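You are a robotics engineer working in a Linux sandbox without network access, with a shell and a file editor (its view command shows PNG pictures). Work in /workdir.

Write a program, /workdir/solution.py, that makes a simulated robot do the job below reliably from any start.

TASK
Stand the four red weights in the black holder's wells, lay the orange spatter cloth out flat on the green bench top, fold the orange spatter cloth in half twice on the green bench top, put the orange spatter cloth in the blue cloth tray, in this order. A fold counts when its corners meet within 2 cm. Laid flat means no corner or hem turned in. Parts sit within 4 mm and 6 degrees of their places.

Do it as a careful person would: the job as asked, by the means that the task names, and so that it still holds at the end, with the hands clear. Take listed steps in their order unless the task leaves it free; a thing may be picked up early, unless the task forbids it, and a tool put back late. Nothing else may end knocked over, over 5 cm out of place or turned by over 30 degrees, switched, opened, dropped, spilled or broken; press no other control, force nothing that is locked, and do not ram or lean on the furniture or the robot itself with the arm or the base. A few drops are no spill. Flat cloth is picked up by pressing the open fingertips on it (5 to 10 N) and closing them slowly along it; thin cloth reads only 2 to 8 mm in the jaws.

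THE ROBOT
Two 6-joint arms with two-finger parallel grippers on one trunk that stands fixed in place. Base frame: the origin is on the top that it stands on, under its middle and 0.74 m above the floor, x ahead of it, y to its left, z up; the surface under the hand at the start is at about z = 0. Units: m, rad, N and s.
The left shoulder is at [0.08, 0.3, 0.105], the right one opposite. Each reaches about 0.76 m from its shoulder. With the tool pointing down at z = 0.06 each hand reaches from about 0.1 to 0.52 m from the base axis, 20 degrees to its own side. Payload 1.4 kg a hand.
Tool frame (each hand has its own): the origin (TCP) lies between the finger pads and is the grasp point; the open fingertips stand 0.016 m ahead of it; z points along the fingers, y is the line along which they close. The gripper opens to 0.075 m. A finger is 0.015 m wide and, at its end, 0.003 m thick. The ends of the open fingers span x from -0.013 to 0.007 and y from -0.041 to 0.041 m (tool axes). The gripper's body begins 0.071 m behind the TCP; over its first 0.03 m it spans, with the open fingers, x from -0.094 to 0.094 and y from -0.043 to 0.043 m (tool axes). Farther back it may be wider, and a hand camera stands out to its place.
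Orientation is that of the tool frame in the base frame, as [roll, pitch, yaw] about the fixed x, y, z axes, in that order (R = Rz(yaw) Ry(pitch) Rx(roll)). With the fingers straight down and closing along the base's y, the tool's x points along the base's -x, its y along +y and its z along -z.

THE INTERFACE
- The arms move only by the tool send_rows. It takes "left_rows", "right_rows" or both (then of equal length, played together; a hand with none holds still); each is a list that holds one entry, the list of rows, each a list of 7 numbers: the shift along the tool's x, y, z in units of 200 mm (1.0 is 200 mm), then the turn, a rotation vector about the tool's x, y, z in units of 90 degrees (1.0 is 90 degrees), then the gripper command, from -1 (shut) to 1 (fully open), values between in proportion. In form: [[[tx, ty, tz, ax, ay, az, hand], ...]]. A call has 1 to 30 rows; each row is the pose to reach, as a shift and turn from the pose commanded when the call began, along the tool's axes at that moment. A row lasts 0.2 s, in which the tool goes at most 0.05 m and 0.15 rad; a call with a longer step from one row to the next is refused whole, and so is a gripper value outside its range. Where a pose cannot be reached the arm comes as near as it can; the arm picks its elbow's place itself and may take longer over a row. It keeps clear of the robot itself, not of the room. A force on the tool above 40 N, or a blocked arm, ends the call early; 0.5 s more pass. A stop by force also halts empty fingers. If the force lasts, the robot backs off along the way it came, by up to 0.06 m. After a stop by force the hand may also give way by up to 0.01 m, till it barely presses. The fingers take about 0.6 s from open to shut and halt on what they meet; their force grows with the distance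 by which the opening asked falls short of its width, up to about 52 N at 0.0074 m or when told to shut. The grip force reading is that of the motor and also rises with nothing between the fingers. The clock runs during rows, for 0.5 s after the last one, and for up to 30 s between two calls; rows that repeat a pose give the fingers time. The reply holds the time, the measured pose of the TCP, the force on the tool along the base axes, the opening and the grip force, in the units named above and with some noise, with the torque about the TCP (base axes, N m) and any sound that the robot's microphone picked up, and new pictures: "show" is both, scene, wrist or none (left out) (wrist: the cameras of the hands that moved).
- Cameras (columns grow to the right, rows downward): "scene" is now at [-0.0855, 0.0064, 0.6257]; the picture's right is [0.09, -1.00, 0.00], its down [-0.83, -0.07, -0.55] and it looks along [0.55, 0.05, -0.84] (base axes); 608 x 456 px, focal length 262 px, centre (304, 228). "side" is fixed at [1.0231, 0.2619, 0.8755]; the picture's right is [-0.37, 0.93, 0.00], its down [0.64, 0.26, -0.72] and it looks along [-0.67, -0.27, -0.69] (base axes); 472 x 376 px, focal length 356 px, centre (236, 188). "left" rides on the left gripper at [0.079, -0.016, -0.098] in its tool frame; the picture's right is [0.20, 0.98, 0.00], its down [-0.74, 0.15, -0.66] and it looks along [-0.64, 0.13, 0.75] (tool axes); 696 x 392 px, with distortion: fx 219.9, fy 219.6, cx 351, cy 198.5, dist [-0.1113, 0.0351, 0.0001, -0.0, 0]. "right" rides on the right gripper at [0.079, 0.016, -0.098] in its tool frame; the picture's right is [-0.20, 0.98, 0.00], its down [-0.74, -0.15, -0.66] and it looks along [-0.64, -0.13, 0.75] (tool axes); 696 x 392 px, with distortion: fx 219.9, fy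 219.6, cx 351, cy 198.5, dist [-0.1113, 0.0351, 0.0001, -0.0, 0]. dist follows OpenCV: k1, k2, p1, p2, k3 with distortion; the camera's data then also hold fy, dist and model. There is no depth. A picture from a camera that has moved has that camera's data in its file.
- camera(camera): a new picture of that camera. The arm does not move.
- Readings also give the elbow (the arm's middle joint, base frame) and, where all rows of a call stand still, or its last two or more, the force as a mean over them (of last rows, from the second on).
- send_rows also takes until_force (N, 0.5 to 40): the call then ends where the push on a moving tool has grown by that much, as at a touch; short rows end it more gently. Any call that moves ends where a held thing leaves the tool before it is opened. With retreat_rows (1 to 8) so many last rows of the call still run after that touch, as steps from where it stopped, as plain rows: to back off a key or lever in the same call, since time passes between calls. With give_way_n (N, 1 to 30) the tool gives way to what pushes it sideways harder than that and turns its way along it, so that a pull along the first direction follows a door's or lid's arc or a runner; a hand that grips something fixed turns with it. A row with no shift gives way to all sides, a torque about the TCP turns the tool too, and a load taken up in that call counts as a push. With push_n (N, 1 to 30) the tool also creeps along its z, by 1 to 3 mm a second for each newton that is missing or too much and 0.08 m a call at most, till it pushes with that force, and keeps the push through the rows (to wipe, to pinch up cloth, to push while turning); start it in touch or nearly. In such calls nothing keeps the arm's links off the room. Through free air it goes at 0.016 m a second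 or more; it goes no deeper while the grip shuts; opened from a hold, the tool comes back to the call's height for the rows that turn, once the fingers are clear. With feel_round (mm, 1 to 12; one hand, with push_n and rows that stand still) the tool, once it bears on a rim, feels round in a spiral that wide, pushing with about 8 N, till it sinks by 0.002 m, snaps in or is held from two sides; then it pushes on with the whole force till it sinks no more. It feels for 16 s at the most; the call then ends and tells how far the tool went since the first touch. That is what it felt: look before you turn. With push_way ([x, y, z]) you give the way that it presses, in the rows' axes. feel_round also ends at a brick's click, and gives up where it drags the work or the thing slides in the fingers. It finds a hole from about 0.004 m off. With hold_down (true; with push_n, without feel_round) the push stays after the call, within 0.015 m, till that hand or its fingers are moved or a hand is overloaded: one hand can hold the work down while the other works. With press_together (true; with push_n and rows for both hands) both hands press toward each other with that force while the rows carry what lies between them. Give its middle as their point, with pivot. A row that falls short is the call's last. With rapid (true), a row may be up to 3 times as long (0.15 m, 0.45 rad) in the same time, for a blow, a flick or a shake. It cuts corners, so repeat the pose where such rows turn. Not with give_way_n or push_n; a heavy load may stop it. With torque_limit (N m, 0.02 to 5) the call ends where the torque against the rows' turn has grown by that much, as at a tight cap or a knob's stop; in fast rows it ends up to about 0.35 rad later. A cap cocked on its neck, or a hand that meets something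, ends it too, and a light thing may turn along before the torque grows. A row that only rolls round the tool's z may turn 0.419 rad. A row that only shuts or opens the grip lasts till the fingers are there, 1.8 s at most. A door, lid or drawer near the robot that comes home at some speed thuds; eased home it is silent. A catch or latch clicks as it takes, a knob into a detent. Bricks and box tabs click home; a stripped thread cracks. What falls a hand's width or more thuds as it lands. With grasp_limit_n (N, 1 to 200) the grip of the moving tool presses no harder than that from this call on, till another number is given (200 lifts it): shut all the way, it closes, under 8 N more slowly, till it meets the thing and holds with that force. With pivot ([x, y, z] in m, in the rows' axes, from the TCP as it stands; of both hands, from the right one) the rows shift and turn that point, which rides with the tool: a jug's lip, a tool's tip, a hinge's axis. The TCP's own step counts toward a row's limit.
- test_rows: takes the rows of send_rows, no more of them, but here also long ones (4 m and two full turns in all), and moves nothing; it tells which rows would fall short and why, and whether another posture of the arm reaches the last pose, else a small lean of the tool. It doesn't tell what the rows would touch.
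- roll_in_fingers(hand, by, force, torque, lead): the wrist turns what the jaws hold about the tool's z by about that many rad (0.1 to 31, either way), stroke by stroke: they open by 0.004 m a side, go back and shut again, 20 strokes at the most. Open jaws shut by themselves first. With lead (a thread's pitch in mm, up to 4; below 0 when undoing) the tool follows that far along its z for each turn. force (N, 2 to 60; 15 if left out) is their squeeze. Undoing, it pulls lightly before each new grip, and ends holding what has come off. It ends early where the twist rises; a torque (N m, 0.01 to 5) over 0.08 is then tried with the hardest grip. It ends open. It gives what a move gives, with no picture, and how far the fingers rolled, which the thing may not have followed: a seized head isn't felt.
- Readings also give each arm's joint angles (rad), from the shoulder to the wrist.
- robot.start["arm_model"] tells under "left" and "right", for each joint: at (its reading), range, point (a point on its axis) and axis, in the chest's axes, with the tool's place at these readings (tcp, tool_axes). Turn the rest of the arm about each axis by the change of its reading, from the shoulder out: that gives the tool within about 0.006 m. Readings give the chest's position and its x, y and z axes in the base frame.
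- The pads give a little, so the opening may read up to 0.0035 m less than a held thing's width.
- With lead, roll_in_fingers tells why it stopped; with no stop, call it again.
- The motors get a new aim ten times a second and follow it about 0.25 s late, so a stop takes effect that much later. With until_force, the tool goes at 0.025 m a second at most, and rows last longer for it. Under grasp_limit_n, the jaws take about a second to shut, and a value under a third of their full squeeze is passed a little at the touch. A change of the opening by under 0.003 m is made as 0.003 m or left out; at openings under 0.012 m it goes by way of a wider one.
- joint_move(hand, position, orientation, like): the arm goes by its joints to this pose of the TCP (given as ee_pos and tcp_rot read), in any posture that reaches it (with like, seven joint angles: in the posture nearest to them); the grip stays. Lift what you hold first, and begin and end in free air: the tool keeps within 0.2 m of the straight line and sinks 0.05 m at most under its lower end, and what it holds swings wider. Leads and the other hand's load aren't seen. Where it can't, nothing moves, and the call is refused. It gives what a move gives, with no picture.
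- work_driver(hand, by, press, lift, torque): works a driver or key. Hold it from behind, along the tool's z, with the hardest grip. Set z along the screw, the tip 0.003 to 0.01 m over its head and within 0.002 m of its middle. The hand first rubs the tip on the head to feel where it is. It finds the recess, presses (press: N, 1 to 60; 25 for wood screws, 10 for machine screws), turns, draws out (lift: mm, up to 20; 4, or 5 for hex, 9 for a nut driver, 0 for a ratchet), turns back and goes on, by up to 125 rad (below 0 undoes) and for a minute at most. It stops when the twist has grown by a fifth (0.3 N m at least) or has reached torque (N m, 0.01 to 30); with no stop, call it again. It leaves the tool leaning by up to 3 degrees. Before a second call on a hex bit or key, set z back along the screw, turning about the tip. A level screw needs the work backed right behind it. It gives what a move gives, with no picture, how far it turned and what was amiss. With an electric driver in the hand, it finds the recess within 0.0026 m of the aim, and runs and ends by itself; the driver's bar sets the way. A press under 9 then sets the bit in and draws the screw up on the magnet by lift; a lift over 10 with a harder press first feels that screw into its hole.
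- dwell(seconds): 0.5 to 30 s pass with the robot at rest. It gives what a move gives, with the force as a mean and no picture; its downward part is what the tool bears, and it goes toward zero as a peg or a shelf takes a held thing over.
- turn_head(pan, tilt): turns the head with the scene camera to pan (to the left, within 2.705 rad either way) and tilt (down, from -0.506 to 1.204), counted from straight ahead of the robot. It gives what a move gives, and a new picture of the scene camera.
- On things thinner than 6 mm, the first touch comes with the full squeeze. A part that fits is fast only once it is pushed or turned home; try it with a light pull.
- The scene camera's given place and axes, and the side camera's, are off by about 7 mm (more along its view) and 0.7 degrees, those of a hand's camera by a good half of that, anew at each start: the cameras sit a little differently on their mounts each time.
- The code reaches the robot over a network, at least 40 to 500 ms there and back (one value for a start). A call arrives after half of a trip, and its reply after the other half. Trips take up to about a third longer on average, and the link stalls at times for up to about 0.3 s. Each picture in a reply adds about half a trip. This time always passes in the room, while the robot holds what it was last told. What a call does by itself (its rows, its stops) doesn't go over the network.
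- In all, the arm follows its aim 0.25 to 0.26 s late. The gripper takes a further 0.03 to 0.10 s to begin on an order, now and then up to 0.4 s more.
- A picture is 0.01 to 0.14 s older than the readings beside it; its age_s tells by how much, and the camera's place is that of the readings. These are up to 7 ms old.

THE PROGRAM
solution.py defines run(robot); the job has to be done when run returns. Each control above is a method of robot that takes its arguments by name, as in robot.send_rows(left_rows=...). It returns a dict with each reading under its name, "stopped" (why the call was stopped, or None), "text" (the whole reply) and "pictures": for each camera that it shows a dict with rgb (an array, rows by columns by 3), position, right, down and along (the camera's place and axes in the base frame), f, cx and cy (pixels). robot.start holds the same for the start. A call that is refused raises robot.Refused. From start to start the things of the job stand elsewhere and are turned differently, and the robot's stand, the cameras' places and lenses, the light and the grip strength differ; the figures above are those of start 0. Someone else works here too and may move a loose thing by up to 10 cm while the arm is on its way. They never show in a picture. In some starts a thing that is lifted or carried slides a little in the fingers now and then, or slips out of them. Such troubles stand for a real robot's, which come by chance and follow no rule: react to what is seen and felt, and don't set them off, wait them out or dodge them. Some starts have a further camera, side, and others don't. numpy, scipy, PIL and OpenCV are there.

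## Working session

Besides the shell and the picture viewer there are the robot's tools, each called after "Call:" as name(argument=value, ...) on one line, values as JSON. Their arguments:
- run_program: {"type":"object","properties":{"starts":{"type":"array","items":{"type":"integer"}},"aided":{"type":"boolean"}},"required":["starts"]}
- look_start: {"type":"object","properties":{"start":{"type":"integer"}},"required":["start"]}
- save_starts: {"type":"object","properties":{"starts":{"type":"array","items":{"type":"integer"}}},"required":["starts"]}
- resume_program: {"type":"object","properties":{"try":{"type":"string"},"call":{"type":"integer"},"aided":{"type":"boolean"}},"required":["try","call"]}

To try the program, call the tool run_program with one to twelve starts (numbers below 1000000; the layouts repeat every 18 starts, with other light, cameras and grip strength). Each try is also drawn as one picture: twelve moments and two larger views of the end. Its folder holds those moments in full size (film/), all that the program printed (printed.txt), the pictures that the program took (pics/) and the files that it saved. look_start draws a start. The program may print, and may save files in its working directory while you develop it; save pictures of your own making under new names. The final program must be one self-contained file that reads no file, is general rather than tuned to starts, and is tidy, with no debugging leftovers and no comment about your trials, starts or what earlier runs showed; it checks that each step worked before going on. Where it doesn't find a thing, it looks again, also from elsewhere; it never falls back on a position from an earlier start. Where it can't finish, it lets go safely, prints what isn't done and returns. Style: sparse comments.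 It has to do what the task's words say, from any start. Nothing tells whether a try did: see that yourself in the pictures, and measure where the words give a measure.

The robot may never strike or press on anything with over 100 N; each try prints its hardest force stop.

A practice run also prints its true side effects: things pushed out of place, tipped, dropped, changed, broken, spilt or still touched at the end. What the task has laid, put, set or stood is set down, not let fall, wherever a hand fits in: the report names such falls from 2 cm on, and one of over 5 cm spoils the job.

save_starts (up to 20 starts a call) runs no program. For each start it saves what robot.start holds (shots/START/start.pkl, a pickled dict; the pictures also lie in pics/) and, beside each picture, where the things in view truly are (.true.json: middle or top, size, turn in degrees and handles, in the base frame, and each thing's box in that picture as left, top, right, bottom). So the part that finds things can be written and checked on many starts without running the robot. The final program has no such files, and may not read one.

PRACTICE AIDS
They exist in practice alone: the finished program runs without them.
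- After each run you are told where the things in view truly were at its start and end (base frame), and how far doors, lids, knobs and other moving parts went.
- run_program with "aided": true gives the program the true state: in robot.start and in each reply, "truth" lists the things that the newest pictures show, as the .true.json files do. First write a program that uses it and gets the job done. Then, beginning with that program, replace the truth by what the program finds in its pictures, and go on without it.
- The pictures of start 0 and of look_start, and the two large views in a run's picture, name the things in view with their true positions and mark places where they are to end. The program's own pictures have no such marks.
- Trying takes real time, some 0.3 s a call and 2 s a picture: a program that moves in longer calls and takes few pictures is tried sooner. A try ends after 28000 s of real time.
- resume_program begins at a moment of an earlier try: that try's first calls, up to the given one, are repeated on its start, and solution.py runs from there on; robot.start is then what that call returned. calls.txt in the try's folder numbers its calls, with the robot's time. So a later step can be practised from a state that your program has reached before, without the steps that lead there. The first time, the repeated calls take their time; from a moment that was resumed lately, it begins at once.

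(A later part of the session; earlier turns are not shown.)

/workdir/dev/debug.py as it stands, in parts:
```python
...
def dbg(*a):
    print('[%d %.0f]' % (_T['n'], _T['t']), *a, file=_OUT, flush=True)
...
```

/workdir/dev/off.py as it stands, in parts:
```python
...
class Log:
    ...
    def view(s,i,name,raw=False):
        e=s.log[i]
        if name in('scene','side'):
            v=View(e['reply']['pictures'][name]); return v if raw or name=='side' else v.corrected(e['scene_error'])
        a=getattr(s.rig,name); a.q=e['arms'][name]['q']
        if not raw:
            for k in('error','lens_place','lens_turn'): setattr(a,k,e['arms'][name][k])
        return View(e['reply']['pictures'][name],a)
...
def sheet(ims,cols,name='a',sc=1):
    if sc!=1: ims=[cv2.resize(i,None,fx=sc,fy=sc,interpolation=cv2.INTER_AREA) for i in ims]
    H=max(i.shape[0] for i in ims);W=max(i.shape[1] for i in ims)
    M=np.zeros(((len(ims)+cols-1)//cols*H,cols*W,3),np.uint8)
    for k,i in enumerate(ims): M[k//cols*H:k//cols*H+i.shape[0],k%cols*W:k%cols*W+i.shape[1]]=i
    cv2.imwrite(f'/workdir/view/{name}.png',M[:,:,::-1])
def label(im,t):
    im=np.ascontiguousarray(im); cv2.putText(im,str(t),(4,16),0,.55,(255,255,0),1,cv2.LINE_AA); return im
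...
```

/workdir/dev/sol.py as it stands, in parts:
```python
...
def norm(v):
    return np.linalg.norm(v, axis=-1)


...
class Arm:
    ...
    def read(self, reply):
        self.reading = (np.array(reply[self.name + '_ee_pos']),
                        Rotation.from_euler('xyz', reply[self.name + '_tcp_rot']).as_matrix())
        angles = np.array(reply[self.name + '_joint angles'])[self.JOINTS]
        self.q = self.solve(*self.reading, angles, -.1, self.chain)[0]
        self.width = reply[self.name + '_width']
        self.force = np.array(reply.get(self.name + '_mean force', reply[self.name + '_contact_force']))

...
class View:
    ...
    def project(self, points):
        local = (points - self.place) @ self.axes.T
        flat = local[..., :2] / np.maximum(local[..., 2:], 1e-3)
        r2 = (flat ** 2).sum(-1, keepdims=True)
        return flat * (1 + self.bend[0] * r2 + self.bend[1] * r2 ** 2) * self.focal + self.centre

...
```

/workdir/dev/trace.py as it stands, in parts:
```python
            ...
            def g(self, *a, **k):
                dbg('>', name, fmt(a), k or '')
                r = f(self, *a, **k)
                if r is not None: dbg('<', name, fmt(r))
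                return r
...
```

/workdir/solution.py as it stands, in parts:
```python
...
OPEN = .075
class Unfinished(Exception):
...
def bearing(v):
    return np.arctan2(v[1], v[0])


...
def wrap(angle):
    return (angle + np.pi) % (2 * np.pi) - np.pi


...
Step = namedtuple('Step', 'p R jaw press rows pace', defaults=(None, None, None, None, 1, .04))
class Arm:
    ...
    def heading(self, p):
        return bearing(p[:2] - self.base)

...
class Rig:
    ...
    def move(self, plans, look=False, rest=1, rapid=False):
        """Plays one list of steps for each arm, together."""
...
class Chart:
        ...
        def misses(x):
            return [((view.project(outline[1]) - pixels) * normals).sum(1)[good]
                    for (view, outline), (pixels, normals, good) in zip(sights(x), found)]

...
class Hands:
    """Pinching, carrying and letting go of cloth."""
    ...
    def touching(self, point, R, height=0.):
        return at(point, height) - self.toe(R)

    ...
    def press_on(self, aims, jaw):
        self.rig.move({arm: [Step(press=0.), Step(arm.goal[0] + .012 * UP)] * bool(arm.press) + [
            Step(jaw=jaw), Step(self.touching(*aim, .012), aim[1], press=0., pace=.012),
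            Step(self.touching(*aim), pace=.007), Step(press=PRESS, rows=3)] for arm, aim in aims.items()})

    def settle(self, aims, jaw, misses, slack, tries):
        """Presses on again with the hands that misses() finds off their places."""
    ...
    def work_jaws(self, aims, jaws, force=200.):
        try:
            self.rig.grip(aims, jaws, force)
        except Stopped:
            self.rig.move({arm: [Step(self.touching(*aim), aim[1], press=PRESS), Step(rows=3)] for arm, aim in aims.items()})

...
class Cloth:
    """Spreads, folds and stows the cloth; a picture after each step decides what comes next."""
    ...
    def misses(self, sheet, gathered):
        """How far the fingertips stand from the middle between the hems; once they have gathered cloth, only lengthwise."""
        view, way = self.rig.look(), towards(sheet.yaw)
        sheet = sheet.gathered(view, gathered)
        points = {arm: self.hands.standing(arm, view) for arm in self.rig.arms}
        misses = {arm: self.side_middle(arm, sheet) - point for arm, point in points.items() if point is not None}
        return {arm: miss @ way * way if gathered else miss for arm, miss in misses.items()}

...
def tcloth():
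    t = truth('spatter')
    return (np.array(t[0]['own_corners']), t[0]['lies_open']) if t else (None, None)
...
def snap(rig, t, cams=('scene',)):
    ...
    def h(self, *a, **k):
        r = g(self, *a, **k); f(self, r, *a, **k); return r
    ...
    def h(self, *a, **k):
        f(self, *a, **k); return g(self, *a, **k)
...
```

```bash
cd /workdir/dev; cat t_f3.py; python3 t_f3.py '061*'; python3 t_f3.py '060*' | head -40; sed -n 1,400p ../src/2_vision.py | grep -n "def \|^class " 
```

```text
import sys,re,glob,ast
import numpy as np
np.set_printoptions(suppress=True,linewidth=220)
I=lambda x:np.round(1000*np.array(x)).astype(int).tolist()
for d in sorted(sum((glob.glob('/workdir/runs/'+a) for a in sys.argv[1:]),[]),key=lambda d:int(d.split('start')[-1])):
    L=open(d+'/dbg.txt').read().split('\n'); on=False; prev=None
    for l in L:
        m=re.match(r'\[(\d+) (\d+)\]\s+(.*)',l)
        if not m: continue
        n,t,s=m.groups()
        if s.startswith('TRUE'):
            C=np.array(ast.literal_eval(s[5:s.index(']]')+2]))
            if on and 'pinched' in S and 'hanging' in S:
                D=np.linalg.norm(C0[:,None,:2]-C0[None,:,:2],axis=-1); g=np.sort(D[np.triu_indices(4,1)])
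                near=np.argsort(C0[:,0])[:2]; far=np.argsort(C0[:,0])[2:]
                if g[0]<.1:
                    near=near[np.argsort(-C0[near,2])]; far=far[np.argsort(-C0[far,2])]
                    o=np.r_[near,far]
                    u=C0[far,:2].mean(0)-C0[near,:2].mean(0); u/=np.linalg.norm(u); w=np.array([-u[1],u[0]]); mid=C0[:,:2].mean(0)
                    print(d[-3:],n0,'held',H,' order near-top near-bot far-top far-bot',o, 'open side y %.2f'%mid[1])
                    print('    before along',I((C0[o,:2]-mid)@u),'across',I((C0[o,:2]-mid)@w),'z',I(C0[o,2]))
                    print('    pinch  along',I((S['pinched'][o,:2]-mid)@u))
                    h=S['hanging'][o]; print('    hang   z',I(h[:,2]-h[:,2].mean()),'y',I(h[:,1]-h[:,1].mean()),'x',I(h[:,0]-h[:,0].mean()),'mean z',I(h[:,2].mean()))
                    h=C[o]; print('    end    x',I(h[:,0]-h[:,0].mean()),'y',I(h[:,1]-h[:,1].mean()),'z',I(h[:,2]))
            on=False; C0=C; n0=n
        elif s.startswith('> fold'): on=True; S={}; H=None
        elif not on: continue
        elif s.startswith('held') and H is None: H=re.findall(r'0\.\d+',s)
        elif s.startswith('true '): S[s.split()[1]]=np.array(ast.literal_eval(s[s.index('[['):s.index(']]')+2]))
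169 256 held ['0.0041', '0.0041']  order near-top near-bot far-top far-bot [3 2 0 1] open side y 0.16
    before along [-194, -215, 209, 200] across [2, -2, -2, 2] z [24, 1, 8, 1]
    pinch  along [-162, -181, 177, 173]
    hang   z [10, -14, 4, -2] y [3, -6, 6, -2] x [-18, -2, 13, 7] mean z 72
    end    x [-6, 9, -2, 0] y [5, -11, 6, 1] z [1, 3, 11, 2]
170 134 held ['0.0039', '0.0042']  order near-top near-bot far-top far-bot [2 3 1 0] open side y 0.16
    before along [-207, -205, 203, 209] across [-1, 1, 0, 0] z [3, 1, 5, 3]
    pinch  along [-174, -181, 175, 185]
    hang   z [8, -10, 11, -9] y [7, -8, 4, -2] x [-1, 0, 0, 2] mean z 69
    end    x [-9, 7, -6, 10] y [9, -8, 2, -4] z [1, 2, 6, 4]
174 174 held ['0.0047', '0.0062']  order near-top near-bot far-top far-bot [3 2 0 1] open side y 0.16
    before along [-206, -207, 206, 207] across [-1, 1, -2, 2] z [3, 1, 3, 1]
    pinch  along [-173, -175, 169, 169]
    hang   z [0, -4, 7, -4] y [-1, 0, 1, 1] x [-7, -4, 11, -1] mean z 78
    end    x [-4, 2, 0, 3] y [1, -2, 1, 1] z [1, 1, 8, 3]
175 189 held ['0.004', '0.0048']  order near-top near-bot far-top far-bot [3 2 0 1] open side y 0.17
    before along [-204, -206, 206, 204] across [0, 0, -1, 1] z [3, 1, 5, 1]
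    pinch  along [-173, -175, 173, 173]
    hang   z [8, -11, 11, -9] y [8, -3, 6, -10] x [-1, -2, 2, 1] mean z 76
    end    x [-9, 8, -8, 9] y [7, -4, 6, -10] z [1, 1, 7, 3]
181 234 held ['0.005', '0.004']  order near-top near-bot far-top far-bot [2 1 3 0] open side y 0.16
    before along [-205, -207, 205, 207] across [-1, 1, -1, 1] z [5, 1, 4, 1]
    pinch  along [-177, -179, 164, 166]
    hang   z [0, -4, 7, -3] y [-1, -2, 3, 1] x [-7, 0, 9, -1] mean z 79
    end    x [-2, 2, -2, 3] y [2, -1, 0, -1] z [1, 2, 7, 3]
183 155 held ['0.0042', '0.0042']  order near-top near-bot far-top far-bot [1 0 2 3] open side y -0.16
    before along [-205, -210, 209, 207] across [1, -1, 0, 0] z [3, 1, 7, 1]
    pinch  along [-169, -174, 161, 171]
    hang   z [3, -16, 14, -2] y [2, 9, -9, -2] x [0, -2, 4, 0] mean z 71
    end    x [-4, 12, -12, 3] y [2, 12, -13, -2] z [1, 1, 8, 1]
5:class View:
8:    def __init__(self, picture, arm=None):
21:    def classify(self):
36:    def mount(self, arm, error=None):
40:    def corrected(self, error):
45:    def project(self, points):
51:    def rays(self, pixels):
58:    def on_level(self, pixels, z=0.):
62:    def blobs(self, colour, least):
67:class Chart:
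70:    def __init__(self, view, z=0., cell=.005, low=(-.1, -.85), high=(.8, .85)):
76:    def __getitem__(self, colour):
79:    def points(self, cells):
82:    def cells(self, points):
85:    def room(self, free, points):
91:def sample(image, pixels):
106:def wells_of(holder):
110:def box_outline(box, pose, eye, level=0.):
124:def disc_outline(foot, eye, sunk=False):
131:def cloth_outline(corners, bows=np.zeros(4), shares=np.linspace(.04, .96, 30)):
139:def outline_pixels(view, outline):
144:def borders(view, colour):
148:def best_shift(view, outline, reach):
158:def find_edges(view, outline, reach, shift=0):
175:def fit_outlines(sights, guess, spread, reaches, search=0):
183:        def misses(x):
187:        def cost(z):
196:def find_box(view, box):
213:def posture_of(view, xy, ground):
220:    def silhouette(points):
240:def find_fingertip(view, expected):
258:def find_toe(view, expected, way):
```

```bash
cd /workdir; sed -n 95,272p src/2_vision.py; cat dev/trace.py
```

```text
Box = namedtuple('Box', 'colour top foot height')
HOLDER = Box('black', np.array([.1435, .1435]), np.array([.1435, .1435]), .017)
TRAY = Box('blue', np.array([.281, .281]), np.array([.274, .274]), .026)
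PLATE = Box('grey', np.array([.07, .198]), np.array([.07, .198]), .002)
WELL_PITCH, WELL_FLOOR = .073, .005
DISC_RADIUS, DISC_HEIGHT, KNOB_HEIGHT, KNOB_WIDTH = .02, .012, .043, .021
WEIGHT_PARTS = ((-.006, .0205), (.006, .0205), (.01, .009)), ((.02, .0105), (.04, .0105))  # heights and radii
CLOTH_SIDE = .41
RED_BLEED = .8  # pixels by which red spreads beyond its edges


def wells_of(holder):
    return square(holder, holder[2], WELL_PITCH)


def box_outline(box, pose, eye, level=0.):
    """Colour, points and anticlockwise tangents of a box's outline as seen from the eye."""
    points, tangents = [], []
    for k in range(4):
        out = towards(pose[2] + k * np.pi / 2)
        beyond = (eye[:2] - pose[:2]) @ out - box.top[k % 2] / 2
        shows_foot = beyond * box.height / (eye[2] - box.height) > (box.top - box.foot)[k % 2] / 2
        size, z = (box.foot, 0.) if shows_foot else (box.top, box.height)
        along = np.linspace(-.42, .42, 20)[:, None] * size[1 - k % 2] * across(out)
        points.append(np.c_[pose[:2] + out * size[k % 2] / 2 + along, np.full(20, z + level)])
        tangents.append(np.tile(at(across(out), 0), (20, 1)))
    return box.colour, np.vstack(points), np.vstack(tangents)


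def disc_outline(foot, eye, sunk=False):
    low, high = np.linspace(-1.3, 1.3, 15), np.linspace(1.75, 2.2, 3)
    rim = towards(bearing(eye - foot) + np.r_[low, high, -high]).T
    points = np.c_[DISC_RADIUS * rim, np.r_[np.full(15, sunk * DISC_HEIGHT), np.full(6, DISC_HEIGHT)]]
    return 'red', foot + points, np.c_[across(rim), np.zeros(len(rim))]


def cloth_outline(corners, bows=np.zeros(4), shares=np.linspace(.04, .96, 30)):
    hems = np.roll(corners, -1, 0) - corners
    bulges = np.sin(np.pi * shares)[:, None] * (bows[:, None] * across(unit(hems)))[:, None]
    points = (corners[:, None] + shares[:, None] * hems[:, None] - bulges).reshape(-1, 2)
    tangents = np.repeat(unit(hems), len(shares), 0)
    return 'orange', np.c_[points, np.full(len(points), .002)], np.c_[tangents, np.zeros(len(points))]


def outline_pixels(view, outline):
    pixels = view.project(outline[1])
    return pixels, across(unit(view.project(outline[1] + 1e-4 * outline[2]) - pixels))


def borders(view, colour):
    return view.masks[colour], ~view.masks['red'] if colour == 'red' else view.masks['ground' if colour == 'orange' else 'bench']


def best_shift(view, outline, reach):
    pixels, normals = outline_pixels(view, outline)
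    steps = np.arange(-reach, reach + 1, 2)
    shifts = np.array(list(itertools.product(steps, steps)))
    inside, outside = borders(view, outline[0])
    score = sum((sample(inside, pixels + shifts[:, None] - d * normals)
                 * sample(outside, pixels + shifts[:, None] + d * normals)).sum(1) for d in (4, 8))
    return shifts[np.argmax(score - .05 * norm(shifts))]


def find_edges(view, outline, reach, shift=0):
    pixels, normals = outline_pixels(view, outline)
    pixels = pixels + shift
    steps = np.arange(-reach - 3, reach + 3.01, .5)
    lines = pixels[:, None] + steps[None, :, None] * normals[:, None]
    inside, outside = (sample(mask, lines) > .7 for mask in borders(view, outline[0]))
    profile = sample(view.contrast[outline[0]], lines)
    slope = profile[:, 2:] - profile[:, :-2]
    valid = slope[:, 5:-5] * inside[:, :-12] * outside[:, 12:]
    near = valid.argmax(1)[:, None] + 5 + np.arange(-4, 5)
    weight = np.maximum(np.take_along_axis(slope, near, 1), 0) ** 2 + 1e-9
    offset = (weight * steps[1:-1][near]).sum(1) / weight.sum(1) - RED_BLEED * (outline[0] == 'red')
    limits = np.array(view.rgb.shape[1::-1]) - 1
    seen = ((lines[:, [0, -1]] > 0) & (lines[:, [0, -1]] < limits)).all((1, 2))
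    return pixels + offset[:, None] * normals, normals, seen & (valid.max(1) > 2)


def fit_outlines(sights, guess, spread, reaches, search=0):
    """Fits the numbers that sights(x) turns into (view, outline) pairs; also counts each outline's matches."""
    x = guess = np.array(guess, float)
    for reach in reaches:
        found = [find_edges(view, outline, reach, best_shift(view, outline, search) if search else 0)
                 for view, outline in sights(x)]
        search, soft = 0, max(.4, reach / 3)

        def misses(x):
            return [((view.project(outline[1]) - pixels) * normals).sum(1)[good]
                    for (view, outline), (pixels, normals, good) in zip(sights(x), found)]

        def cost(z):
            miss = np.concatenate(misses(guess + z * spread))
            return np.r_[np.sign(miss) * soft * np.sqrt(np.log1p((miss / (soft * stretch)) ** 2)) * stretch, .6 * z]

        for stretch in (10, 1) if reach > 6 else (1,):
            x = guess + spread * least_squares(cost, (x - guess) / spread, max_nfev=8).x
    return x, [int((np.abs(miss) < max(1.2, .4 * reaches[-1])).sum()) for miss in misses(x)]


def find_box(view, box):
    """Rough pose of a square thing on the bench, or None."""
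    chart = Chart(view, box.height / 2)
    inside, green = chart[box.colour], chart['green']
    half, best = box.top[0] / 2, (0, None)
    steps = np.arange(-int(1.6 * half / chart.cell), int(1.6 * half / chart.cell) + 1) * chart.cell
    for yaw in np.arange(-np.pi / 4, np.pi / 4, .07):
        x, y = np.meshgrid(steps, steps)
        out = np.maximum(np.abs(x * np.cos(yaw) + y * np.sin(yaw)), np.abs(y * np.cos(yaw) - x * np.sin(yaw))) - half
        core, ring = (out < 0) * 1., ((out > .002) & (out < .022)) * 1.
        filled = cv2.filter2D(inside, -1, core / core.sum()) - 2 * cv2.filter2D(green, -1, core / core.sum())
        score = np.maximum(filled, 0) * cv2.filter2D(green, -1, ring / ring.sum())
        if score.max() > best[0]:
            best = score.max(), np.r_[chart.points(np.unravel_index(score.argmax(), score.shape)[::-1]), yaw]
    return best[1] if best[0] > .15 else None


def posture_of(view, xy, ground):
    """The middle of a fallen weight's disc and its axis, by the silhouette that fits best."""
    blob = min(view.blobs('red', 120), key=lambda blob: norm(view.on_level(blob.mean(0), .015) - xy))
    origin, ring = np.round(blob.mean(0)) - 80, towards(np.arange(0, 2 * np.pi, .3)).T
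    red, bare = (cv2.getRectSubPix(view.masks[colour].astype(np.uint8), (161, 161), (origin + 80).tolist()) > 0
                 for colour in ('red', 'bench'))

    def silhouette(points):
        hull = cv2.convexHull(np.round(16 * (view.project(points) - origin)).astype(np.int32))
        return cv2.fillConvexPoly(np.zeros(red.shape, np.uint8), hull, 1, shift=4) > 0

    options = []
    for tilt, heading in [(0., 0.), *itertools.product((.4, .9, 1.5, 1.88, 2.35), np.arange(0, 2 * np.pi, .16))]:
        axes = turn(tilt * at(across(towards(heading)), 0)).T
        parts = [np.vstack([height * axes[2] + radius * ring @ axes[:2] for height, radius in part]) for part in WEIGHT_PARTS]
        z = ground - np.vstack(parts)[:, 2].min()
        centre = at(view.on_level(blob.mean(0), z), z)
        for _ in range(2):
            disc, knob = (silhouette(centre + part) for part in parts)
            disc &= ~(knob & (axes[2] @ (view.place - centre) > 0))
            score = (disc & red).sum() / (disc | red).sum() - .3 * bare[knob].mean()
            shift = blob.mean(0) - origin - np.argwhere(disc).mean(0)[::-1]
            centre = at(view.on_level(view.project(centre) + shift, z), z)
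        options.append((score, centre, axes[2]))
    return max(options, key=lambda option: option[0])[1:]


def find_fingertip(view, expected):
    """The pixel of a fingertip in front of a plain coloured ground, or None."""
    x, y = np.round(expected).astype(int) - 26
    patch = cv2.GaussianBlur(view.rgb[y:y + 56, x:x + 52].astype(np.float32), (0, 0), .8)
    chroma = patch - patch.mean(2, keepdims=True)
    contrast = chroma @ unit(np.median(chroma[:30].reshape(-1, 3), 0))
    ground, finger = np.percentile(contrast, 60), np.percentile(contrast[-10:], 8)
    if ground - finger < 7:
        return None
    mask = cv2.resize(contrast, None, fx=4, fy=4, interpolation=cv2.INTER_CUBIC) < (ground + finger) / 2
    _, labels, stats, _ = cv2.connectedComponentsWithStats(mask.astype(np.uint8))
    rows, columns = np.nonzero(labels == 1 + stats[1:, cv2.CC_STAT_AREA].argmax())
    top = rows.min()
    if top < 12 or top > 175 or not (14 < (rows == top + 16).sum() < 56 and (rows == top + 48).sum() < 95):
        return None
    return np.array([x + (columns[rows < top + 6].mean() - 1.5) / 4, y + (top - 1.5) / 4])


def find_toe(view, expected, way):
    """Where the end of a finger meets the cloth that it presses on, or None; the way leads from the cloth into the finger."""
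    ahead, aside = np.arange(-.036, .03, .001), np.arange(-.024, .025, .002)
    points = expected + ahead[None, :, None] * way + aside[:, None, None] * across(way)
    pixels = view.project(np.insert(points, 2, .002, -1))
    red, cloth, bench = (sample(image, pixels) for image in (view.rgb[..., 0], view.masks['orange'], view.masks['green']))
    if (cloth[:, :8] > .9).mean() < .25:
        return None
    level = (np.median(red[cloth > .9]) + np.percentile(red, 15)) / 2
    lines, first = np.arange(len(aside)), np.clip((red < level).argmax(1), 6, len(ahead) - 9)
    before, after = red[lines, first - 1], red[lines, first]
    good = (cloth[lines, first - 6] > .5) & ((cloth + bench)[lines, first + 8] < .5) & (after < level)
    ends = np.where(good, ahead[first] - .001 * np.clip((level - after) / np.maximum(before - after, 1e-3), 0, 1), 1.)
    end = np.convolve(ends, np.ones(3) / 3, 'valid').min()
    return expected + end * way + aside[ends < end + .003].mean() * across(way) if end < .02 else None
def trace(cls, *names):
    def fmt(x):
        if isinstance(x, View): return 'view'
        if isinstance(x, Arm): return x.name
        if isinstance(x, (list, tuple)): return '[' + ' '.join(fmt(y) for y in x[:6]) + ']'
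        if isinstance(x, np.ndarray): return str(x) if x.size <= 12 else 'arr%s' % (x.shape,)
        if isinstance(x, float): return '%.4g' % x
        return '.' if isinstance(x, (Sheet, Patch, dict)) else str(x)[:60]
    for name in names:
        def make(f, name):
            def g(self, *a, **k):
                dbg('>', name, fmt(a), k or '')
                r = f(self, *a, **k)
                if r is not None: dbg('<', name, fmt(r))
                return r
            return g
        setattr(cls, name, make(getattr(cls, name), name))
_f = fit_outlines
def fit_outlines(*a, **k):
    x, c = _f(*a, **k); dbg('  fit', x, c); return x, c
_rec = Rig.rise
def _recover(self, *a, **k):
    import sys; dbg('RECOVER', sys.exc_info()[1]); return _rec(self, *a, **k)
Rig.rise = _recover
```

```bash
cd /workdir/dev; cat t_ridge.py | head -40; cat > /tmp/w.py <<'E'
import glob,re,ast,sys
import numpy as np
for d in sorted(glob.glob('/workdir/runs/0[456]*')):
    try: L=open(d+'/dbg.txt').read().split('\n')
    except: continue
    out=[];on=None;f=0;C=None
    for l in L:
        m=re.match(r'\[(\d+) (\d+)\]\s+(.*)',l)
        if not m: continue
        s=m.group(3)
        if s.startswith('TRUE'):
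            try:
                C=np.array(ast.literal_eval(s[5:s.index(']]')+2])); D=np.linalg.norm(C[:,None,:2]-C[None,:,:2],axis=-1); g=np.sort(D[np.triu_indices(4,1)])
                if on=='done': out[-1]+=' ->%d'%(1000*(g[1] if out[-1].startswith('F1') else g[-1]))
                on=None
            except Exception as e: pass
        elif s.startswith('> fold') and C is not None: on='F1' if g[0]>.2 else 'F2'
        elif s.startswith('> stow'): on='ST'
        elif s.startswith('held') and on in('F1','F2','ST'):
            out.append(on+' '+'/'.join('%.1f'%(1000*float(x)) for x in re.findall(r'0\.\d+',s))); on='done'
    if out: print(d[14:], ' | '.join(out))
E
python3 /tmp/w.py
```

```text
from off import *
ims=[]
for d in sorted(sum((glob.glob('/workdir/runs/'+a) for a in sys.argv[1:]),[])):
    L=Log(d)
    for i,e in enumerate(L.log):
        t=e.get('tag','')
        if ('pinched' in t or 'half' in t and os.environ.get('H')) and 'scene' in e['reply'].get('pictures',{}):
            C=np.array(L.truth('spatter',i)[0]['own_corners']); g=np.sort(norm(C[:,None]-C)[np.triu_indices(4,1)])
            if not(g[1]<.04 and g[2]>.25): continue
            j=next((k for k in range(i,min(i+14,len(L.log))) if 'hanging' in L.log[k].get('tag','')),None)
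            z=np.array(L.truth('spatter',j)[0]['own_corners'])[:,2] if j else np.zeros(4)
            r=next(x['reply'] for x in L.log[i::-1] if 'left_ee_pos' in x['reply']); a,b=(np.array(r[n+'_ee_pos']) for n in('left','right')); c=(a+b)/2
            v=L.view(i,'scene'); u=v.project(c); k=4.3; M=np.array([[k,0,240-k*u[0]],[0,k,110-k*u[1]]])
            im=cv2.warpAffine(v.rgb,M,(480,220),flags=cv2.INTER_CUBIC); im=np.clip(im*(200/np.percentile(im[...,0],90)),0,255).astype(np.uint8)
            ims.append(label(im,'%s %s open %s ptp %d w %.4f %.4f'%(d[-3:],t[:8],'L' if C[:,1].mean()>c[1] else 'R',1000*np.ptp(z),r['left_width'],r['right_width'])))
sheet(ims[:28],4)
040_start126 F1 2.2/1.6 ->25
040_start127 F1 2.1/2.1 ->5 | F2 3.4/3.6 ->17 | ST 74.9 ->17 | ST 74.9 ->16 | ST 10.7 ->66
040_start128 F1 2.2/2.2 ->16 | F2 3.7/3.5 ->34 | ST 75.0 ->33 | ST 5.5 ->32
040_start129 F1 1.9/2.2 ->17 | F2 3.2/4.8 ->59
040_start131 F1 2.3/2.3 ->6 | F2 5.5/4.1 ->17
040_start135 F1 2.3/2.3 ->27
040_start140 F1 2.3/2.3 ->9 | F2 3.7/3.9 ->40
040_start143 F1 2.2/2.2 ->8 | F2 3.2/3.6 ->21 | ST 6.7 ->21
041_start140 F1 2.5/2.5 ->8 | F2 3.2/4.6 ->34
043_start140 F1 2.5/2.5 ->8
044_start140 F1 2.5/2.5 ->8
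045_start140 F2 4.6/3.9 ->23
050_start144 F1 2.3/2.3 ->5 | F2 4.3/4.7 ->9 | ST 10.1 ->17
050_start146 F1 2.6/2.6 ->21 | F2 11.8/4.4 ->132
050_start147 F1 2.5/2.5 ->16 | F1 2.5/2.5 ->8
050_start148 F1 2.2/2.2 ->326 | F1 3.3/2.6 ->2
050_start149 F1 3.2/3.2 ->3 | F2 4.0/4.0 ->47
050_start150 F1 2.6/3.4 ->17
050_start151 F1 3.3/2.6 ->5 | F2 4.4/4.8 ->44
050_start152 F1 2.1/2.7 ->10 | F2 4.1/4.8 ->45
050_start153 F1 3.4/2.7 ->35
050_start154 F1 2.4/2.4 ->32 | F1 3.2/3.2 ->35 | F1 9.5/2.8 ->15
050_start155 F1 2.7/2.7 ->4
051_start144 ST 9.4 ->18
055_start156 F1 2.2/2.2 ->7 | F2 4.3/4.5 ->26
055_start157 F1 2.4/2.4 ->3
055_start158 F1 2.2/2.2 ->7 | F2 3.5/5.1 ->18 | ST 9.9 ->58 | ST 12.2 ->40
055_start159 F1 2.2/2.4 ->14 | F2 4.3/3.7 ->31
055_start160 F1 2.3/2.3 ->3 | F2 4.6/4.7 ->36
055_start161 F1 2.3/2.3 ->18 | F2 13.3/3.5 ->36
055_start162 F1 2.1/2.1 ->8 | F2 6.3/11.4 ->175 | F1 2.1/2.1 ->5 | F2 4.2/3.9 ->10 | ST 5.1 ->31
055_start163 F1 2.1/2.3 ->340 | F1 2.3/2.3 ->21 | F2 4.6/4.2 ->27
055_start164 F1 2.2/2.2 ->3 | F2 4.3/4.7 ->10 | ST 6.8 ->25
055_start165 F1 2.4/2.1 ->7 | F2 3.8/10.5 ->198
055_start166 F1 2.7/2.3 ->13 | F2 5.5/5.1 ->20
061_start169 F1 2.2/1.9 ->354 | F1 2.2/2.2 ->22 | F2 4.1/4.1 ->21
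061_start170 F1 2.1/2.1 ->4 | F2 3.9/4.2 ->23
061_start173 F1 2.2/2.2 ->4
061_start174 F1 2.2/2.2 ->2 | F2 4.7/6.2 ->7 | ST 7.1 ->8
061_start175 F1 2.3/2.3 ->2 | F2 4.0/4.8 ->24
061_start179 F1 2.2/2.2 ->5 | F2 74.9/74.6 ->398
061_start181 F1 2.3/2.0 ->333 | F1 2.3/2.0 ->4 | F2 5.0/4.0 ->5 | ST 5.0 ->5
061_start182 F1 2.2/2.2 ->9 | F2 74.4/75.0 ->402 | F1 2.2/1.9 ->339 | F1 2.2/2.2 ->4
061_start183 F1 2.2/2.2 ->5 | F2 4.2/4.2 ->34
061_start184 F1 2.4/2.4 ->3 | F2 75.2/74.4 ->380
061_start186 F1 2.5/2.5 ->22
```

```bash
cd /workdir/dev; cat build.sh; grep -n "def snap" -A12 *.py | head -40; cat > t_tags.py <<'E'
from off import *
for d in sorted(sum((glob.glob('/workdir/runs/'+a) for a in sys.argv[1:]),[])):
    try: L=Log(d)
    except Exception as e: continue
    o=[(e['n'],e['tag'],list(e['reply'].get('pictures',{}))) for e in L.log if any(k in e.get('tag','') for k in('pinched','hanging')) and set(e['reply'].get('pictures',{}))-{'scene'}]
    if o: print(d,o)
E
python3 t_tags.py '04*' '05*' '061_start17*' | cut -c1-400
```

```text
#!/bin/bash
cd /workdir; cat src/*.py > dev/sol.py
if [ -n "$1" ]; then cat src/*.py dev/debug.py "$@" > solution.py; else cat src/*.py > solution.py; fi
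python3 -m py_compile solution.py && date
cl.py:1:def snap(rig, tag, cams=('scene',)):
cl.py-2-    for c in cams:
cl.py-3-        try: rig.call('camera', camera=c)
cl.py-4-        except Exception as e: pass
cl.py-5-        _LOG[-1]['tag'] = tag
cl.py-6-    C, o = tcloth(); dbg('SNAP', tag, None if C is None else np.round(C, 3).tolist(), o, 'w', rig.left.width, rig.right.width)
cl.py-7-    return C
cl.py-8-def lane(b):
cl.py-9-    C = b.tray[:2] + np.array([[1, -1], [-1, -1]]) * .14 @ turn(UP * b.tray[2])[:2, :2].T
cl.py-10-    return (C[:, 1].min() + b.holder[1] + .072) / 2
cl.py-11-def grab(h, arm, tip, inward, depth=.025, facings=(1, -1), **k):
cl.py-12-    rig = h.rig; point = tip + depth * inward
cl.py-13-    cost, R, facing = h.stance(arm, point, inward, facings); dbg('stance', arm.name, point, cost, facing)
--
debug.py:61:def snap(rig, t, cams=('scene',)):
debug.py-62-    if not globals().get('SNAP', True): return
debug.py-63-    views = rig.views
debug.py-64-    for cam in cams:
debug.py-65-        if cam == 'side' and 'side' not in globals().get('_START', rig.robot.start)['pictures']: continue
debug.py-66-        rig.call('camera', camera=cam); tag(t)
debug.py-67-    rig.views = views
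debug.py-68-    c, o = tcloth()
debug.py-69-    if c is not None: dbg('   true', t, np.round(c, 3).tolist(), o)
debug.py-70-def after(cls, name, f):
debug.py-71-    g = getattr(cls, name)
debug.py-72-    def h(self, *a, **k):
debug.py-73-        r = g(self, *a, **k); f(self, r, *a, **k); return r
/workdir/runs/046_start140 [(173, '173 pinched', ['side']), (174, '174 pinched', ['left'])]
/workdir/runs/047_start140 [(175, '175 pinched', ['side']), (176, '176 pinched', ['left'])]
/workdir/runs/048_start140 [(175, '175 pinched', ['side']), (176, '176 pinched', ['left'])]
```

```bash
cd /workdir/dev; cat resume.py; sed -n 1,60p debug.py; grep -n "> fold\|> turn_strip" ../runs/061_start170/dbg.txt ../runs/061_start175/dbg.txt ../runs/061_start183/dbg.txt ../runs/061_start179/dbg.txt ../runs/061_start184/dbg.txt; sed -n 130,137p ../runs/061_start170/calls.txt | cut -c1-150; cat e_nospread.py
```

```text
"""usage: resume.py TRY CALL files...   builds solution.py with the state after that call embedded"""
import sys, pickle, base64, zlib, subprocess, numpy as np
d, n = '/workdir/runs/' + sys.argv[1], int(sys.argv[2])
L = pickle.load(open(d + '/log.pkl', 'rb'))
e = [e for e in L['log'] if e['n'] == n][0]
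def plain(x):
    if isinstance(x, dict): return {k: plain(v) for k, v in x.items() if k not in ('rgb', 'text')}
    if isinstance(x, (list, tuple)): return [plain(v) for v in x]
    if isinstance(x, np.ndarray): return x.tolist()
    if isinstance(x, np.generic): return x.item()
    return x
# the aim is updated after the call returns: take the state logged at the beginning of the next call if there is one
nxt = [x for x in L['log'] if x['n'] == n + 1]
arms = e.get('after') or (nxt[0]['arms'] if nxt and nxt[0]['name'] == 'camera' else e['arms'])
assert e['name'] == 'camera' or 'after' in e or (nxt and nxt[0]['name'] == 'camera'), 'resume at a camera call'
st = plain(dict(start=L['start'], arms=arms, scene_error=e['scene_error'], holder=L['holder'], tray=L['tray'], n=n, extra=e.get('extra', {})))
open('/workdir/dev/_state.py', 'w').write('\n_STATE = ' + repr(st) + '''
_START = _STATE['start']
def resumed(robot):
    class R: start = _START
    rig = Rig(R); rig.robot = robot
    for a in rig.arms:
        for k, v in _STATE['arms'][a.name].items():
            setattr(a, k, tuple(np.array(x) for x in v) if k == 'aim' else np.array(v) if isinstance(v, list) else v)
    rig.scene_error = np.array(_STATE['scene_error']); _T['n'] = _STATE['n']
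    b = Bench(rig); b.holder, b.tray = np.array(_STATE['holder']), np.array(_STATE['tray'])
    b.holder_arm, b.tray_arm = sorted(rig.arms, key=lambda arm: norm(arm.base - b.holder[:2]))
    b.view = rig.look(); b.edge = _STATE['extra'].get('edge') or b.far_edge(b.view)
    for a in rig.arms: a.obstacles = b.obstacles
    return rig, b
''')
subprocess.run(['/workdir/dev/build.sh', 'dev/_state.py'] + sys.argv[3:])


# ================================================================ development only
import pickle as _pk, time as _tm, traceback as _tb
_LOG = []; _OUT = open('dbg.txt', 'w'); _T = {'t': 0., 'truth': None, 'n': 0}
np.set_printoptions(suppress=True, linewidth=200, precision=4)
def dbg(*a):
    print('[%d %.0f]' % (_T['n'], _T['t']), *a, file=_OUT, flush=True)
def truth(word):
    return [t for t in (_T['truth'] or []) if word in t['name']]
def tcloth():
    t = truth('spatter')
    return (np.array(t[0]['own_corners']), t[0]['lies_open']) if t else (None, None)
_call = Rig.call
def _logged(self, name, **kw):
    r = _call(self, name, **kw)
    _T['n'] += 1; _T['t'] = r.get('t', _T['t'])
    if r.get('truth'): _T['truth'] = r['truth']
    st = {a.name: dict(q=a.q, goal_q=a.goal_q, error=a.error, lens_place=a.lens_place, lens_turn=a.lens_turn, way=a.way, aim=a.aim, jaw=a.jaw, press=a.press) for a in self.arms}
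    _LOG.append(dict(n=_T['n'], name=name, kw={k: v for k, v in kw.items() if not k.endswith('_rows')}, reply=r, arms=st, scene_error=self.scene_error, wall=_tm.time()))
    if r.get('stopped'): dbg('STOPPED', r['stopped'])
    for k in r:
        if 'out of reach' in k: dbg('REACH', k[:5], r[k])
    txt = r.get('text', '')
    for line in txt.split('\n'):
        if name not in ('camera', 'test_rows') and not line.startswith(('t:', 'left', 'right', 'chest', 'head', 'stopped')): dbg('TEXT', line)
    return r
Rig.call = _logged
def save_log(robot):
    _pk.dump(dict(start=robot.start, log=_LOG), open('log.pkl', 'wb'))
def guarded(f):
    def g(robot):
        _T['truth'] = robot.start.get('truth'); t0 = _tm.time()
        try:
            f(robot)
        except Exception:
            dbg(_tb.format_exc()); print(_tb.format_exc()[-400:])
        finally:
            dbg('real', round(_tm.time() - t0)); save_log(robot)
    return g
_BENCH = []
_binit = Bench.__init__
def _bi(self, rig): _binit(self, rig); _BENCH.append(self)
Bench.__init__ = _bi
_save = save_log
def save_log(robot):
    b = _BENCH[-1] if _BENCH else None
    extra = dict(holder=b.holder, tray=b.tray) if b else {}
    _pk.dump(dict(start=globals().get('_START', robot.start), log=_LOG, **extra), open('log.pkl', 'wb'))

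_play = Rig.play
def _played(self, tracks, *a):
    try: _play(self, tracks, *a)
    finally:
        _LOG[-1]['after'] = {a.name: dict(q=a.q, goal_q=a.goal_q, error=a.error, lens_place=a.lens_place, lens_turn=a.lens_turn, way=a.way, aim=a.aim, jaw=a.jaw, press=a.press) for a in self.arms}
    for a in tracks:
        if norm(a.pose[0] - a.goal[0]) > .014: dbg('SHORT', a.name, 'goal', a.goal[0], 'is', a.pose[0])
Rig.play = _played
def tag(t):
    _LOG[-1]['tag'] = '%d %s' % (_T['n'], t)
../runs/061_start170/dbg.txt:147:[111 302] > fold [.] 
../runs/061_start170/dbg.txt:184:[129 350] > turn_strip [.] 
../runs/061_start170/dbg.txt:193:[134 376] > turn_strip [.] 
../runs/061_start170/dbg.txt:195:[134 376] > fold [.] 
../runs/061_start175/dbg.txt:211:[154 428] > fold [.] 
../runs/061_start175/dbg.txt:264:[179 490] > turn_strip [.] 
../runs/061_start175/dbg.txt:288:[189 520] > turn_strip [.] 
../runs/061_start175/dbg.txt:290:[189 520] > fold [.] 
../runs/061_start183/dbg.txt:163:[128 364] > fold [.] 
../runs/061_start183/dbg.txt:210:[150 422] > turn_strip [.] 
../runs/061_start183/dbg.txt:220:[155 448] > turn_strip [.] 
../runs/061_start183/dbg.txt:222:[155 448] > fold [.] 
../runs/061_start179/dbg.txt:274:[205 602] > fold [.] 
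../runs/061_start179/dbg.txt:321:[227 656] > turn_strip [.] 
../runs/061_start179/dbg.txt:330:[233 682] > turn_strip [.] 
../runs/061_start179/dbg.txt:332:[233 682] > fold [.] 
../runs/061_start184/dbg.txt:354:[189 564] > fold [.] 
../runs/061_start184/dbg.txt:416:[211 620] > turn_strip [.] 
../runs/061_start184/dbg.txt:430:[216 645] > turn_strip [.] 
../runs/061_start184/dbg.txt:432:[216 645] > fold [.] 
130 357.3 s send_rows
131 364.9 s send_rows
132 368.8 s send_rows
133 375.6 s send_rows
134 375.8 s camera
135 382.2 s send_rows
136 383.9 s send_rows
137 387.1 s send_rows
def _stop(self, *a): raise Unfinished('enough')
Cloth.spread = _stop
_sd = Cloth.set_down
def _sd2(self):
    _sd(self); self.find()
    if self.mishaps >= 2: raise Unfinished('enough')
Cloth.set_down = _sd2
```

```bash
cd /workdir/dev; cat > e_f2.py <<'E'
def _both(rig, t): snap(rig, t, ('left', 'right'))
def _xpinch(self, grips, jaw, forces=(40., 45.), widths=(.0003, .02), misses=None):
    rig = self.rig
    aims = dict(grips)
    way = np.array([1., 0.])
    def mis(g):
        return {a: m + OFFSET * way for a, m in misses(g).items()}
    RECIPE(self, aims, mis)
    _both(rig, 'shut'); dbg('   WIDTHS', [a.width for a in grips])
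    rig.move({arm: [Step(press=0.), Step(self.touching(*aim, .025), pace=.012)] for arm, aim in aims.items()}, rest=0)
    _both(rig, 'lifted'); dbg('   WIDTHS', [a.width for a in grips])
    for arm, (point, R) in grips.items():
        self.roll[arm] = wrap(bearing(-R[:, 0]) - arm.heading(point))
Hands.pinch = _xpinch
def _hung(self, span, y):
    self.rig.move({a: [Step(rows=4)] for a in self.rig.arms})
    snap(self.rig, 'hanging', ('left', 'right', 'scene', 'side')); dbg('   WIDTHS', [a.width for a in self.rig.arms])
    c, o = tcloth(); print('hang z', np.round(1000 * (c[:, 2] - c[:, 2].mean())), 'y', np.round(1000 * (c[:, 1] - c[:, 1].mean())), 'mean', c[:, 2].mean(), [a.width for a in self.rig.arms])
    raise Unfinished('enough')
Cloth.lay_fold = _hung
def _stop(self, *a): raise Unfinished('enough')
Cloth.spread = Cloth.set_down = _stop
E
cat > r_base.py <<'E'
OFFSET = 0.
def RECIPE(h, aims, misses):
    jaw = OPEN
    h.press_on(aims, jaw)
    h.settle(aims, jaw, lambda: misses(0.), .002, 3)
    _both(h.rig, 'open')
    opening = .55 * jaw
    h.work_jaws(aims, np.linspace(jaw, opening, 6)[1:])
    h.settle(aims, opening, lambda: misses(jaw - opening), .0015, 3)
    _both(h.rig, 'w41')
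    for w in .037, .03, .023, .016:
        h.work_jaws(aims, [w])
        if w < .035: _both(h.rig, 'w%d' % (1000 * w))
    h.work_jaws(aims, [0., 0.], 15.)
E
python3 resume.py 061_start170 134 dev/trace.py dev/e_all.py dev/e_f2.py dev/r_base.py; tail -5 ../solution.py; grep -n "^run = \|^def _resumed_run" ../solution.py
```

```text
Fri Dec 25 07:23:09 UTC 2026
    _both(h.rig, 'w41')
    for w in .037, .03, .023, .016:
        h.work_jaws(aims, [w])
        if w < .035: _both(h.rig, 'w%d' % (1000 * w))
    h.work_jaws(aims, [0., 0.], 15.)
2052:def _resumed_run(robot):
2058:run = guarded(_resumed_run if '_STATE' in globals() else run)
```

Call:
resume_program(try="061_start170", call=134, aided=true)

```text
start 170: the program ran to its end; ended at 429 s after 44 calls; force stops 0; side effects: spatter cloth is still touched; picture: runs/062_start170/film.png
truly, at the start (base frame, m): red cloth weight middle [0.511, -0.265, 0.023], turned -124.0 degrees; red cloth weight middle [0.497, -0.357, 0.023], turned 36.0 degrees; red cloth weight middle [0.529, -0.193, 0.023], turned -121.0 degrees; red cloth weight middle [0.393, -0.461, 0.023], turned 165.0 degrees; orange spatter cloth middle [0.367, 0.081, 0.022], its own corners [[0.417, -0.04, 0.001], [0.457, 0.091, 0.012], [0.239, 0.158, 0.001], [0.388, -0.015, 0.017]], 19% lying open; green bench top top [0.235, 0.05, 0.0], turned 90.0 degrees; cloth tray top [0.377, 0.435, 0.004], turned 60.0 degrees; blue cloth tray middle [0.377, 0.435, 0.015], turned 60.0 degrees
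truly, at the end (base frame, m): red cloth weight middle [0.347, -0.348, 0.028], turned -134.0 degrees; red cloth weight middle [0.272, -0.347, 0.028], turned 25.0 degrees; red cloth weight middle [0.346, -0.274, 0.028], turned -128.0 degrees; red cloth weight middle [0.273, -0.274, 0.028], turned -162.0 degrees; orange spatter cloth middle [0.423, 0.065, 0.175], its own corners [[0.435, 0.168, 0.072], [0.434, 0.162, 0.084], [0.422, 0.157, 0.078], [0.43, 0.156, 0.076]], 6% lying open; green bench top top [0.235, 0.05, 0.0], turned 90.0 degrees; cloth tray top [0.377, 0.435, 0.004], turned 60.0 degrees; blue cloth tray middle [0.377, 0.435, 0.015], turned 60.0 degrees
hang z [-6.  7.  1. -2.] y [ 7.  1. -4. -5.] mean 0.0775 [0.0042, 0.0042]
enough
```

```bash
cd /workdir/dev; cat > t_end.py <<'E'
from off import *
d=sorted(glob.glob('/workdir/runs/'+sys.argv[1]))[-1]; L=Log(d); ims=[]
K=float(os.environ.get('K',3)); cams=os.environ.get('CAMS','left,right').split(',')
for cam in cams:
  for i,e in enumerate(L.log):
    t=e.get('tag','')
    if cam in e['reply'].get('pictures',{}) and e['name']=='camera' and (len(sys.argv)<3 or any(k in t for k in sys.argv[2].split(','))):
        v=L.view(i,cam); p,R=v.hand; u=v.project(p+.008*R[:,2]); W,H=390,270
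        M=np.array([[K,0,W/2-K*u[0]],[0,K,H/2-K*u[1]]])
        im=cv2.warpAffine(v.rgb,M,(W,H),flags=cv2.INTER_CUBIC); im=np.clip(im*(230/np.percentile(im[...,0],97)),0,255).astype(np.uint8)
        ims.append(label(im,cam[0]+' '+t))
sheet(ims,int(os.environ.get('COLS',4)))
E
python3 t_end.py '062*'; grep -n "MISSES\|WIDTHS\|true " ../runs/062_start170/dbg.txt | cut -c1-170
```

```text
1:[135 0]    true resumed [[0.575, 0.165, 0.003], [0.569, 0.164, 0.005], [0.16, 0.158, 0.003], [0.162, 0.16, 0.001]]
19:[140 388]    true misses [[0.575, 0.165, 0.003], [0.569, 0.164, 0.005], [0.16, 0.157, 0.003], [0.161, 0.16, 0.001]]
22:[140 388]    MISSES 0.000 {'left': [2.0, -3.8], 'right': [-4.6, -4.1]}
24:[142 391]    true misses [[0.574, 0.165, 0.003], [0.569, 0.163, 0.005], [0.16, 0.157, 0.003], [0.161, 0.16, 0.001]]
27:[142 391]    MISSES 0.000 {'left': [2.1, -3.8], 'right': [-0.7, -0.0]}
29:[144 394]    true misses [[0.574, 0.165, 0.003], [0.569, 0.163, 0.005], [0.16, 0.157, 0.003], [0.161, 0.16, 0.001]]
32:[144 394]    MISSES 0.000 {'left': [0.9, 0.2], 'right': [-2.7, 3.4]}
34:[147 397]    true open [[0.574, 0.165, 0.003], [0.569, 0.163, 0.005], [0.16, 0.157, 0.003], [0.161, 0.16, 0.001]] 0.51
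35:[149 400]    true misses [[0.555, 0.168, 0.003], [0.55, 0.166, 0.005], [0.172, 0.156, 0.002], [0.173, 0.158, 0.001]]
38:[149 400]    MISSES 0.034 {'left': [-1.5, -0.0], 'right': [2.8, 0.0]}
41:[151 403]    true misses [[0.555, 0.168, 0.003], [0.55, 0.166, 0.005], [0.172, 0.156, 0.002], [0.173, 0.158, 0.001]]
44:[151 403]    MISSES 0.034 {'left': [-1.2, -0.0], 'right': [2.8, 0.0]}
46:[153 406]    true misses [[0.555, 0.168, 0.003], [0.55, 0.166, 0.005], [0.172, 0.156, 0.003], [0.173, 0.158, 0.001]]
49:[153 406]    MISSES 0.034 {'left': [-1.6, -0.0], 'right': [-1.1, -0.0]}
51:[156 409]    true w41 [[0.555, 0.168, 0.003], [0.55, 0.166, 0.005], [0.172, 0.156, 0.003], [0.173, 0.158, 0.001]] 0.46
52:[160 413]    true w30 [[0.55, 0.171, 0.003], [0.545, 0.169, 0.005], [0.18, 0.155, 0.002], [0.182, 0.157, 0.001]] 0.45
53:[163 415]    true w23 [[0.548, 0.171, 0.003], [0.543, 0.17, 0.005], [0.184, 0.155, 0.002], [0.186, 0.157, 0.001]] 0.44
54:[166 417]    true w16 [[0.545, 0.171, 0.003], [0.54, 0.169, 0.005], [0.189, 0.151, 0.002], [0.19, 0.153, 0.001]] 0.43
55:[169 419]    true shut [[0.545, 0.172, 0.003], [0.539, 0.17, 0.005], [0.19, 0.148, 0.002], [0.192, 0.15, 0.001]] 0.43
56:[169 419]    WIDTHS [0.0051, 0.0045]
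57:[172 422]    true lifted [[0.539, 0.176, 0.003], [0.533, 0.175, 0.005], [0.19, 0.146, 0.003], [0.192, 0.148, 0.001]] 0.43
58:[172 422]    WIDTHS [0.0042, 0.0042]
60:[178 427]    true hanging [[0.437, 0.168, 0.072], [0.436, 0.162, 0.084], [0.424, 0.157, 0.078], [0.432, 0.156, 0.076]] 0.06
61:[178 427]    WIDTHS [0.0042, 0.0042]
```

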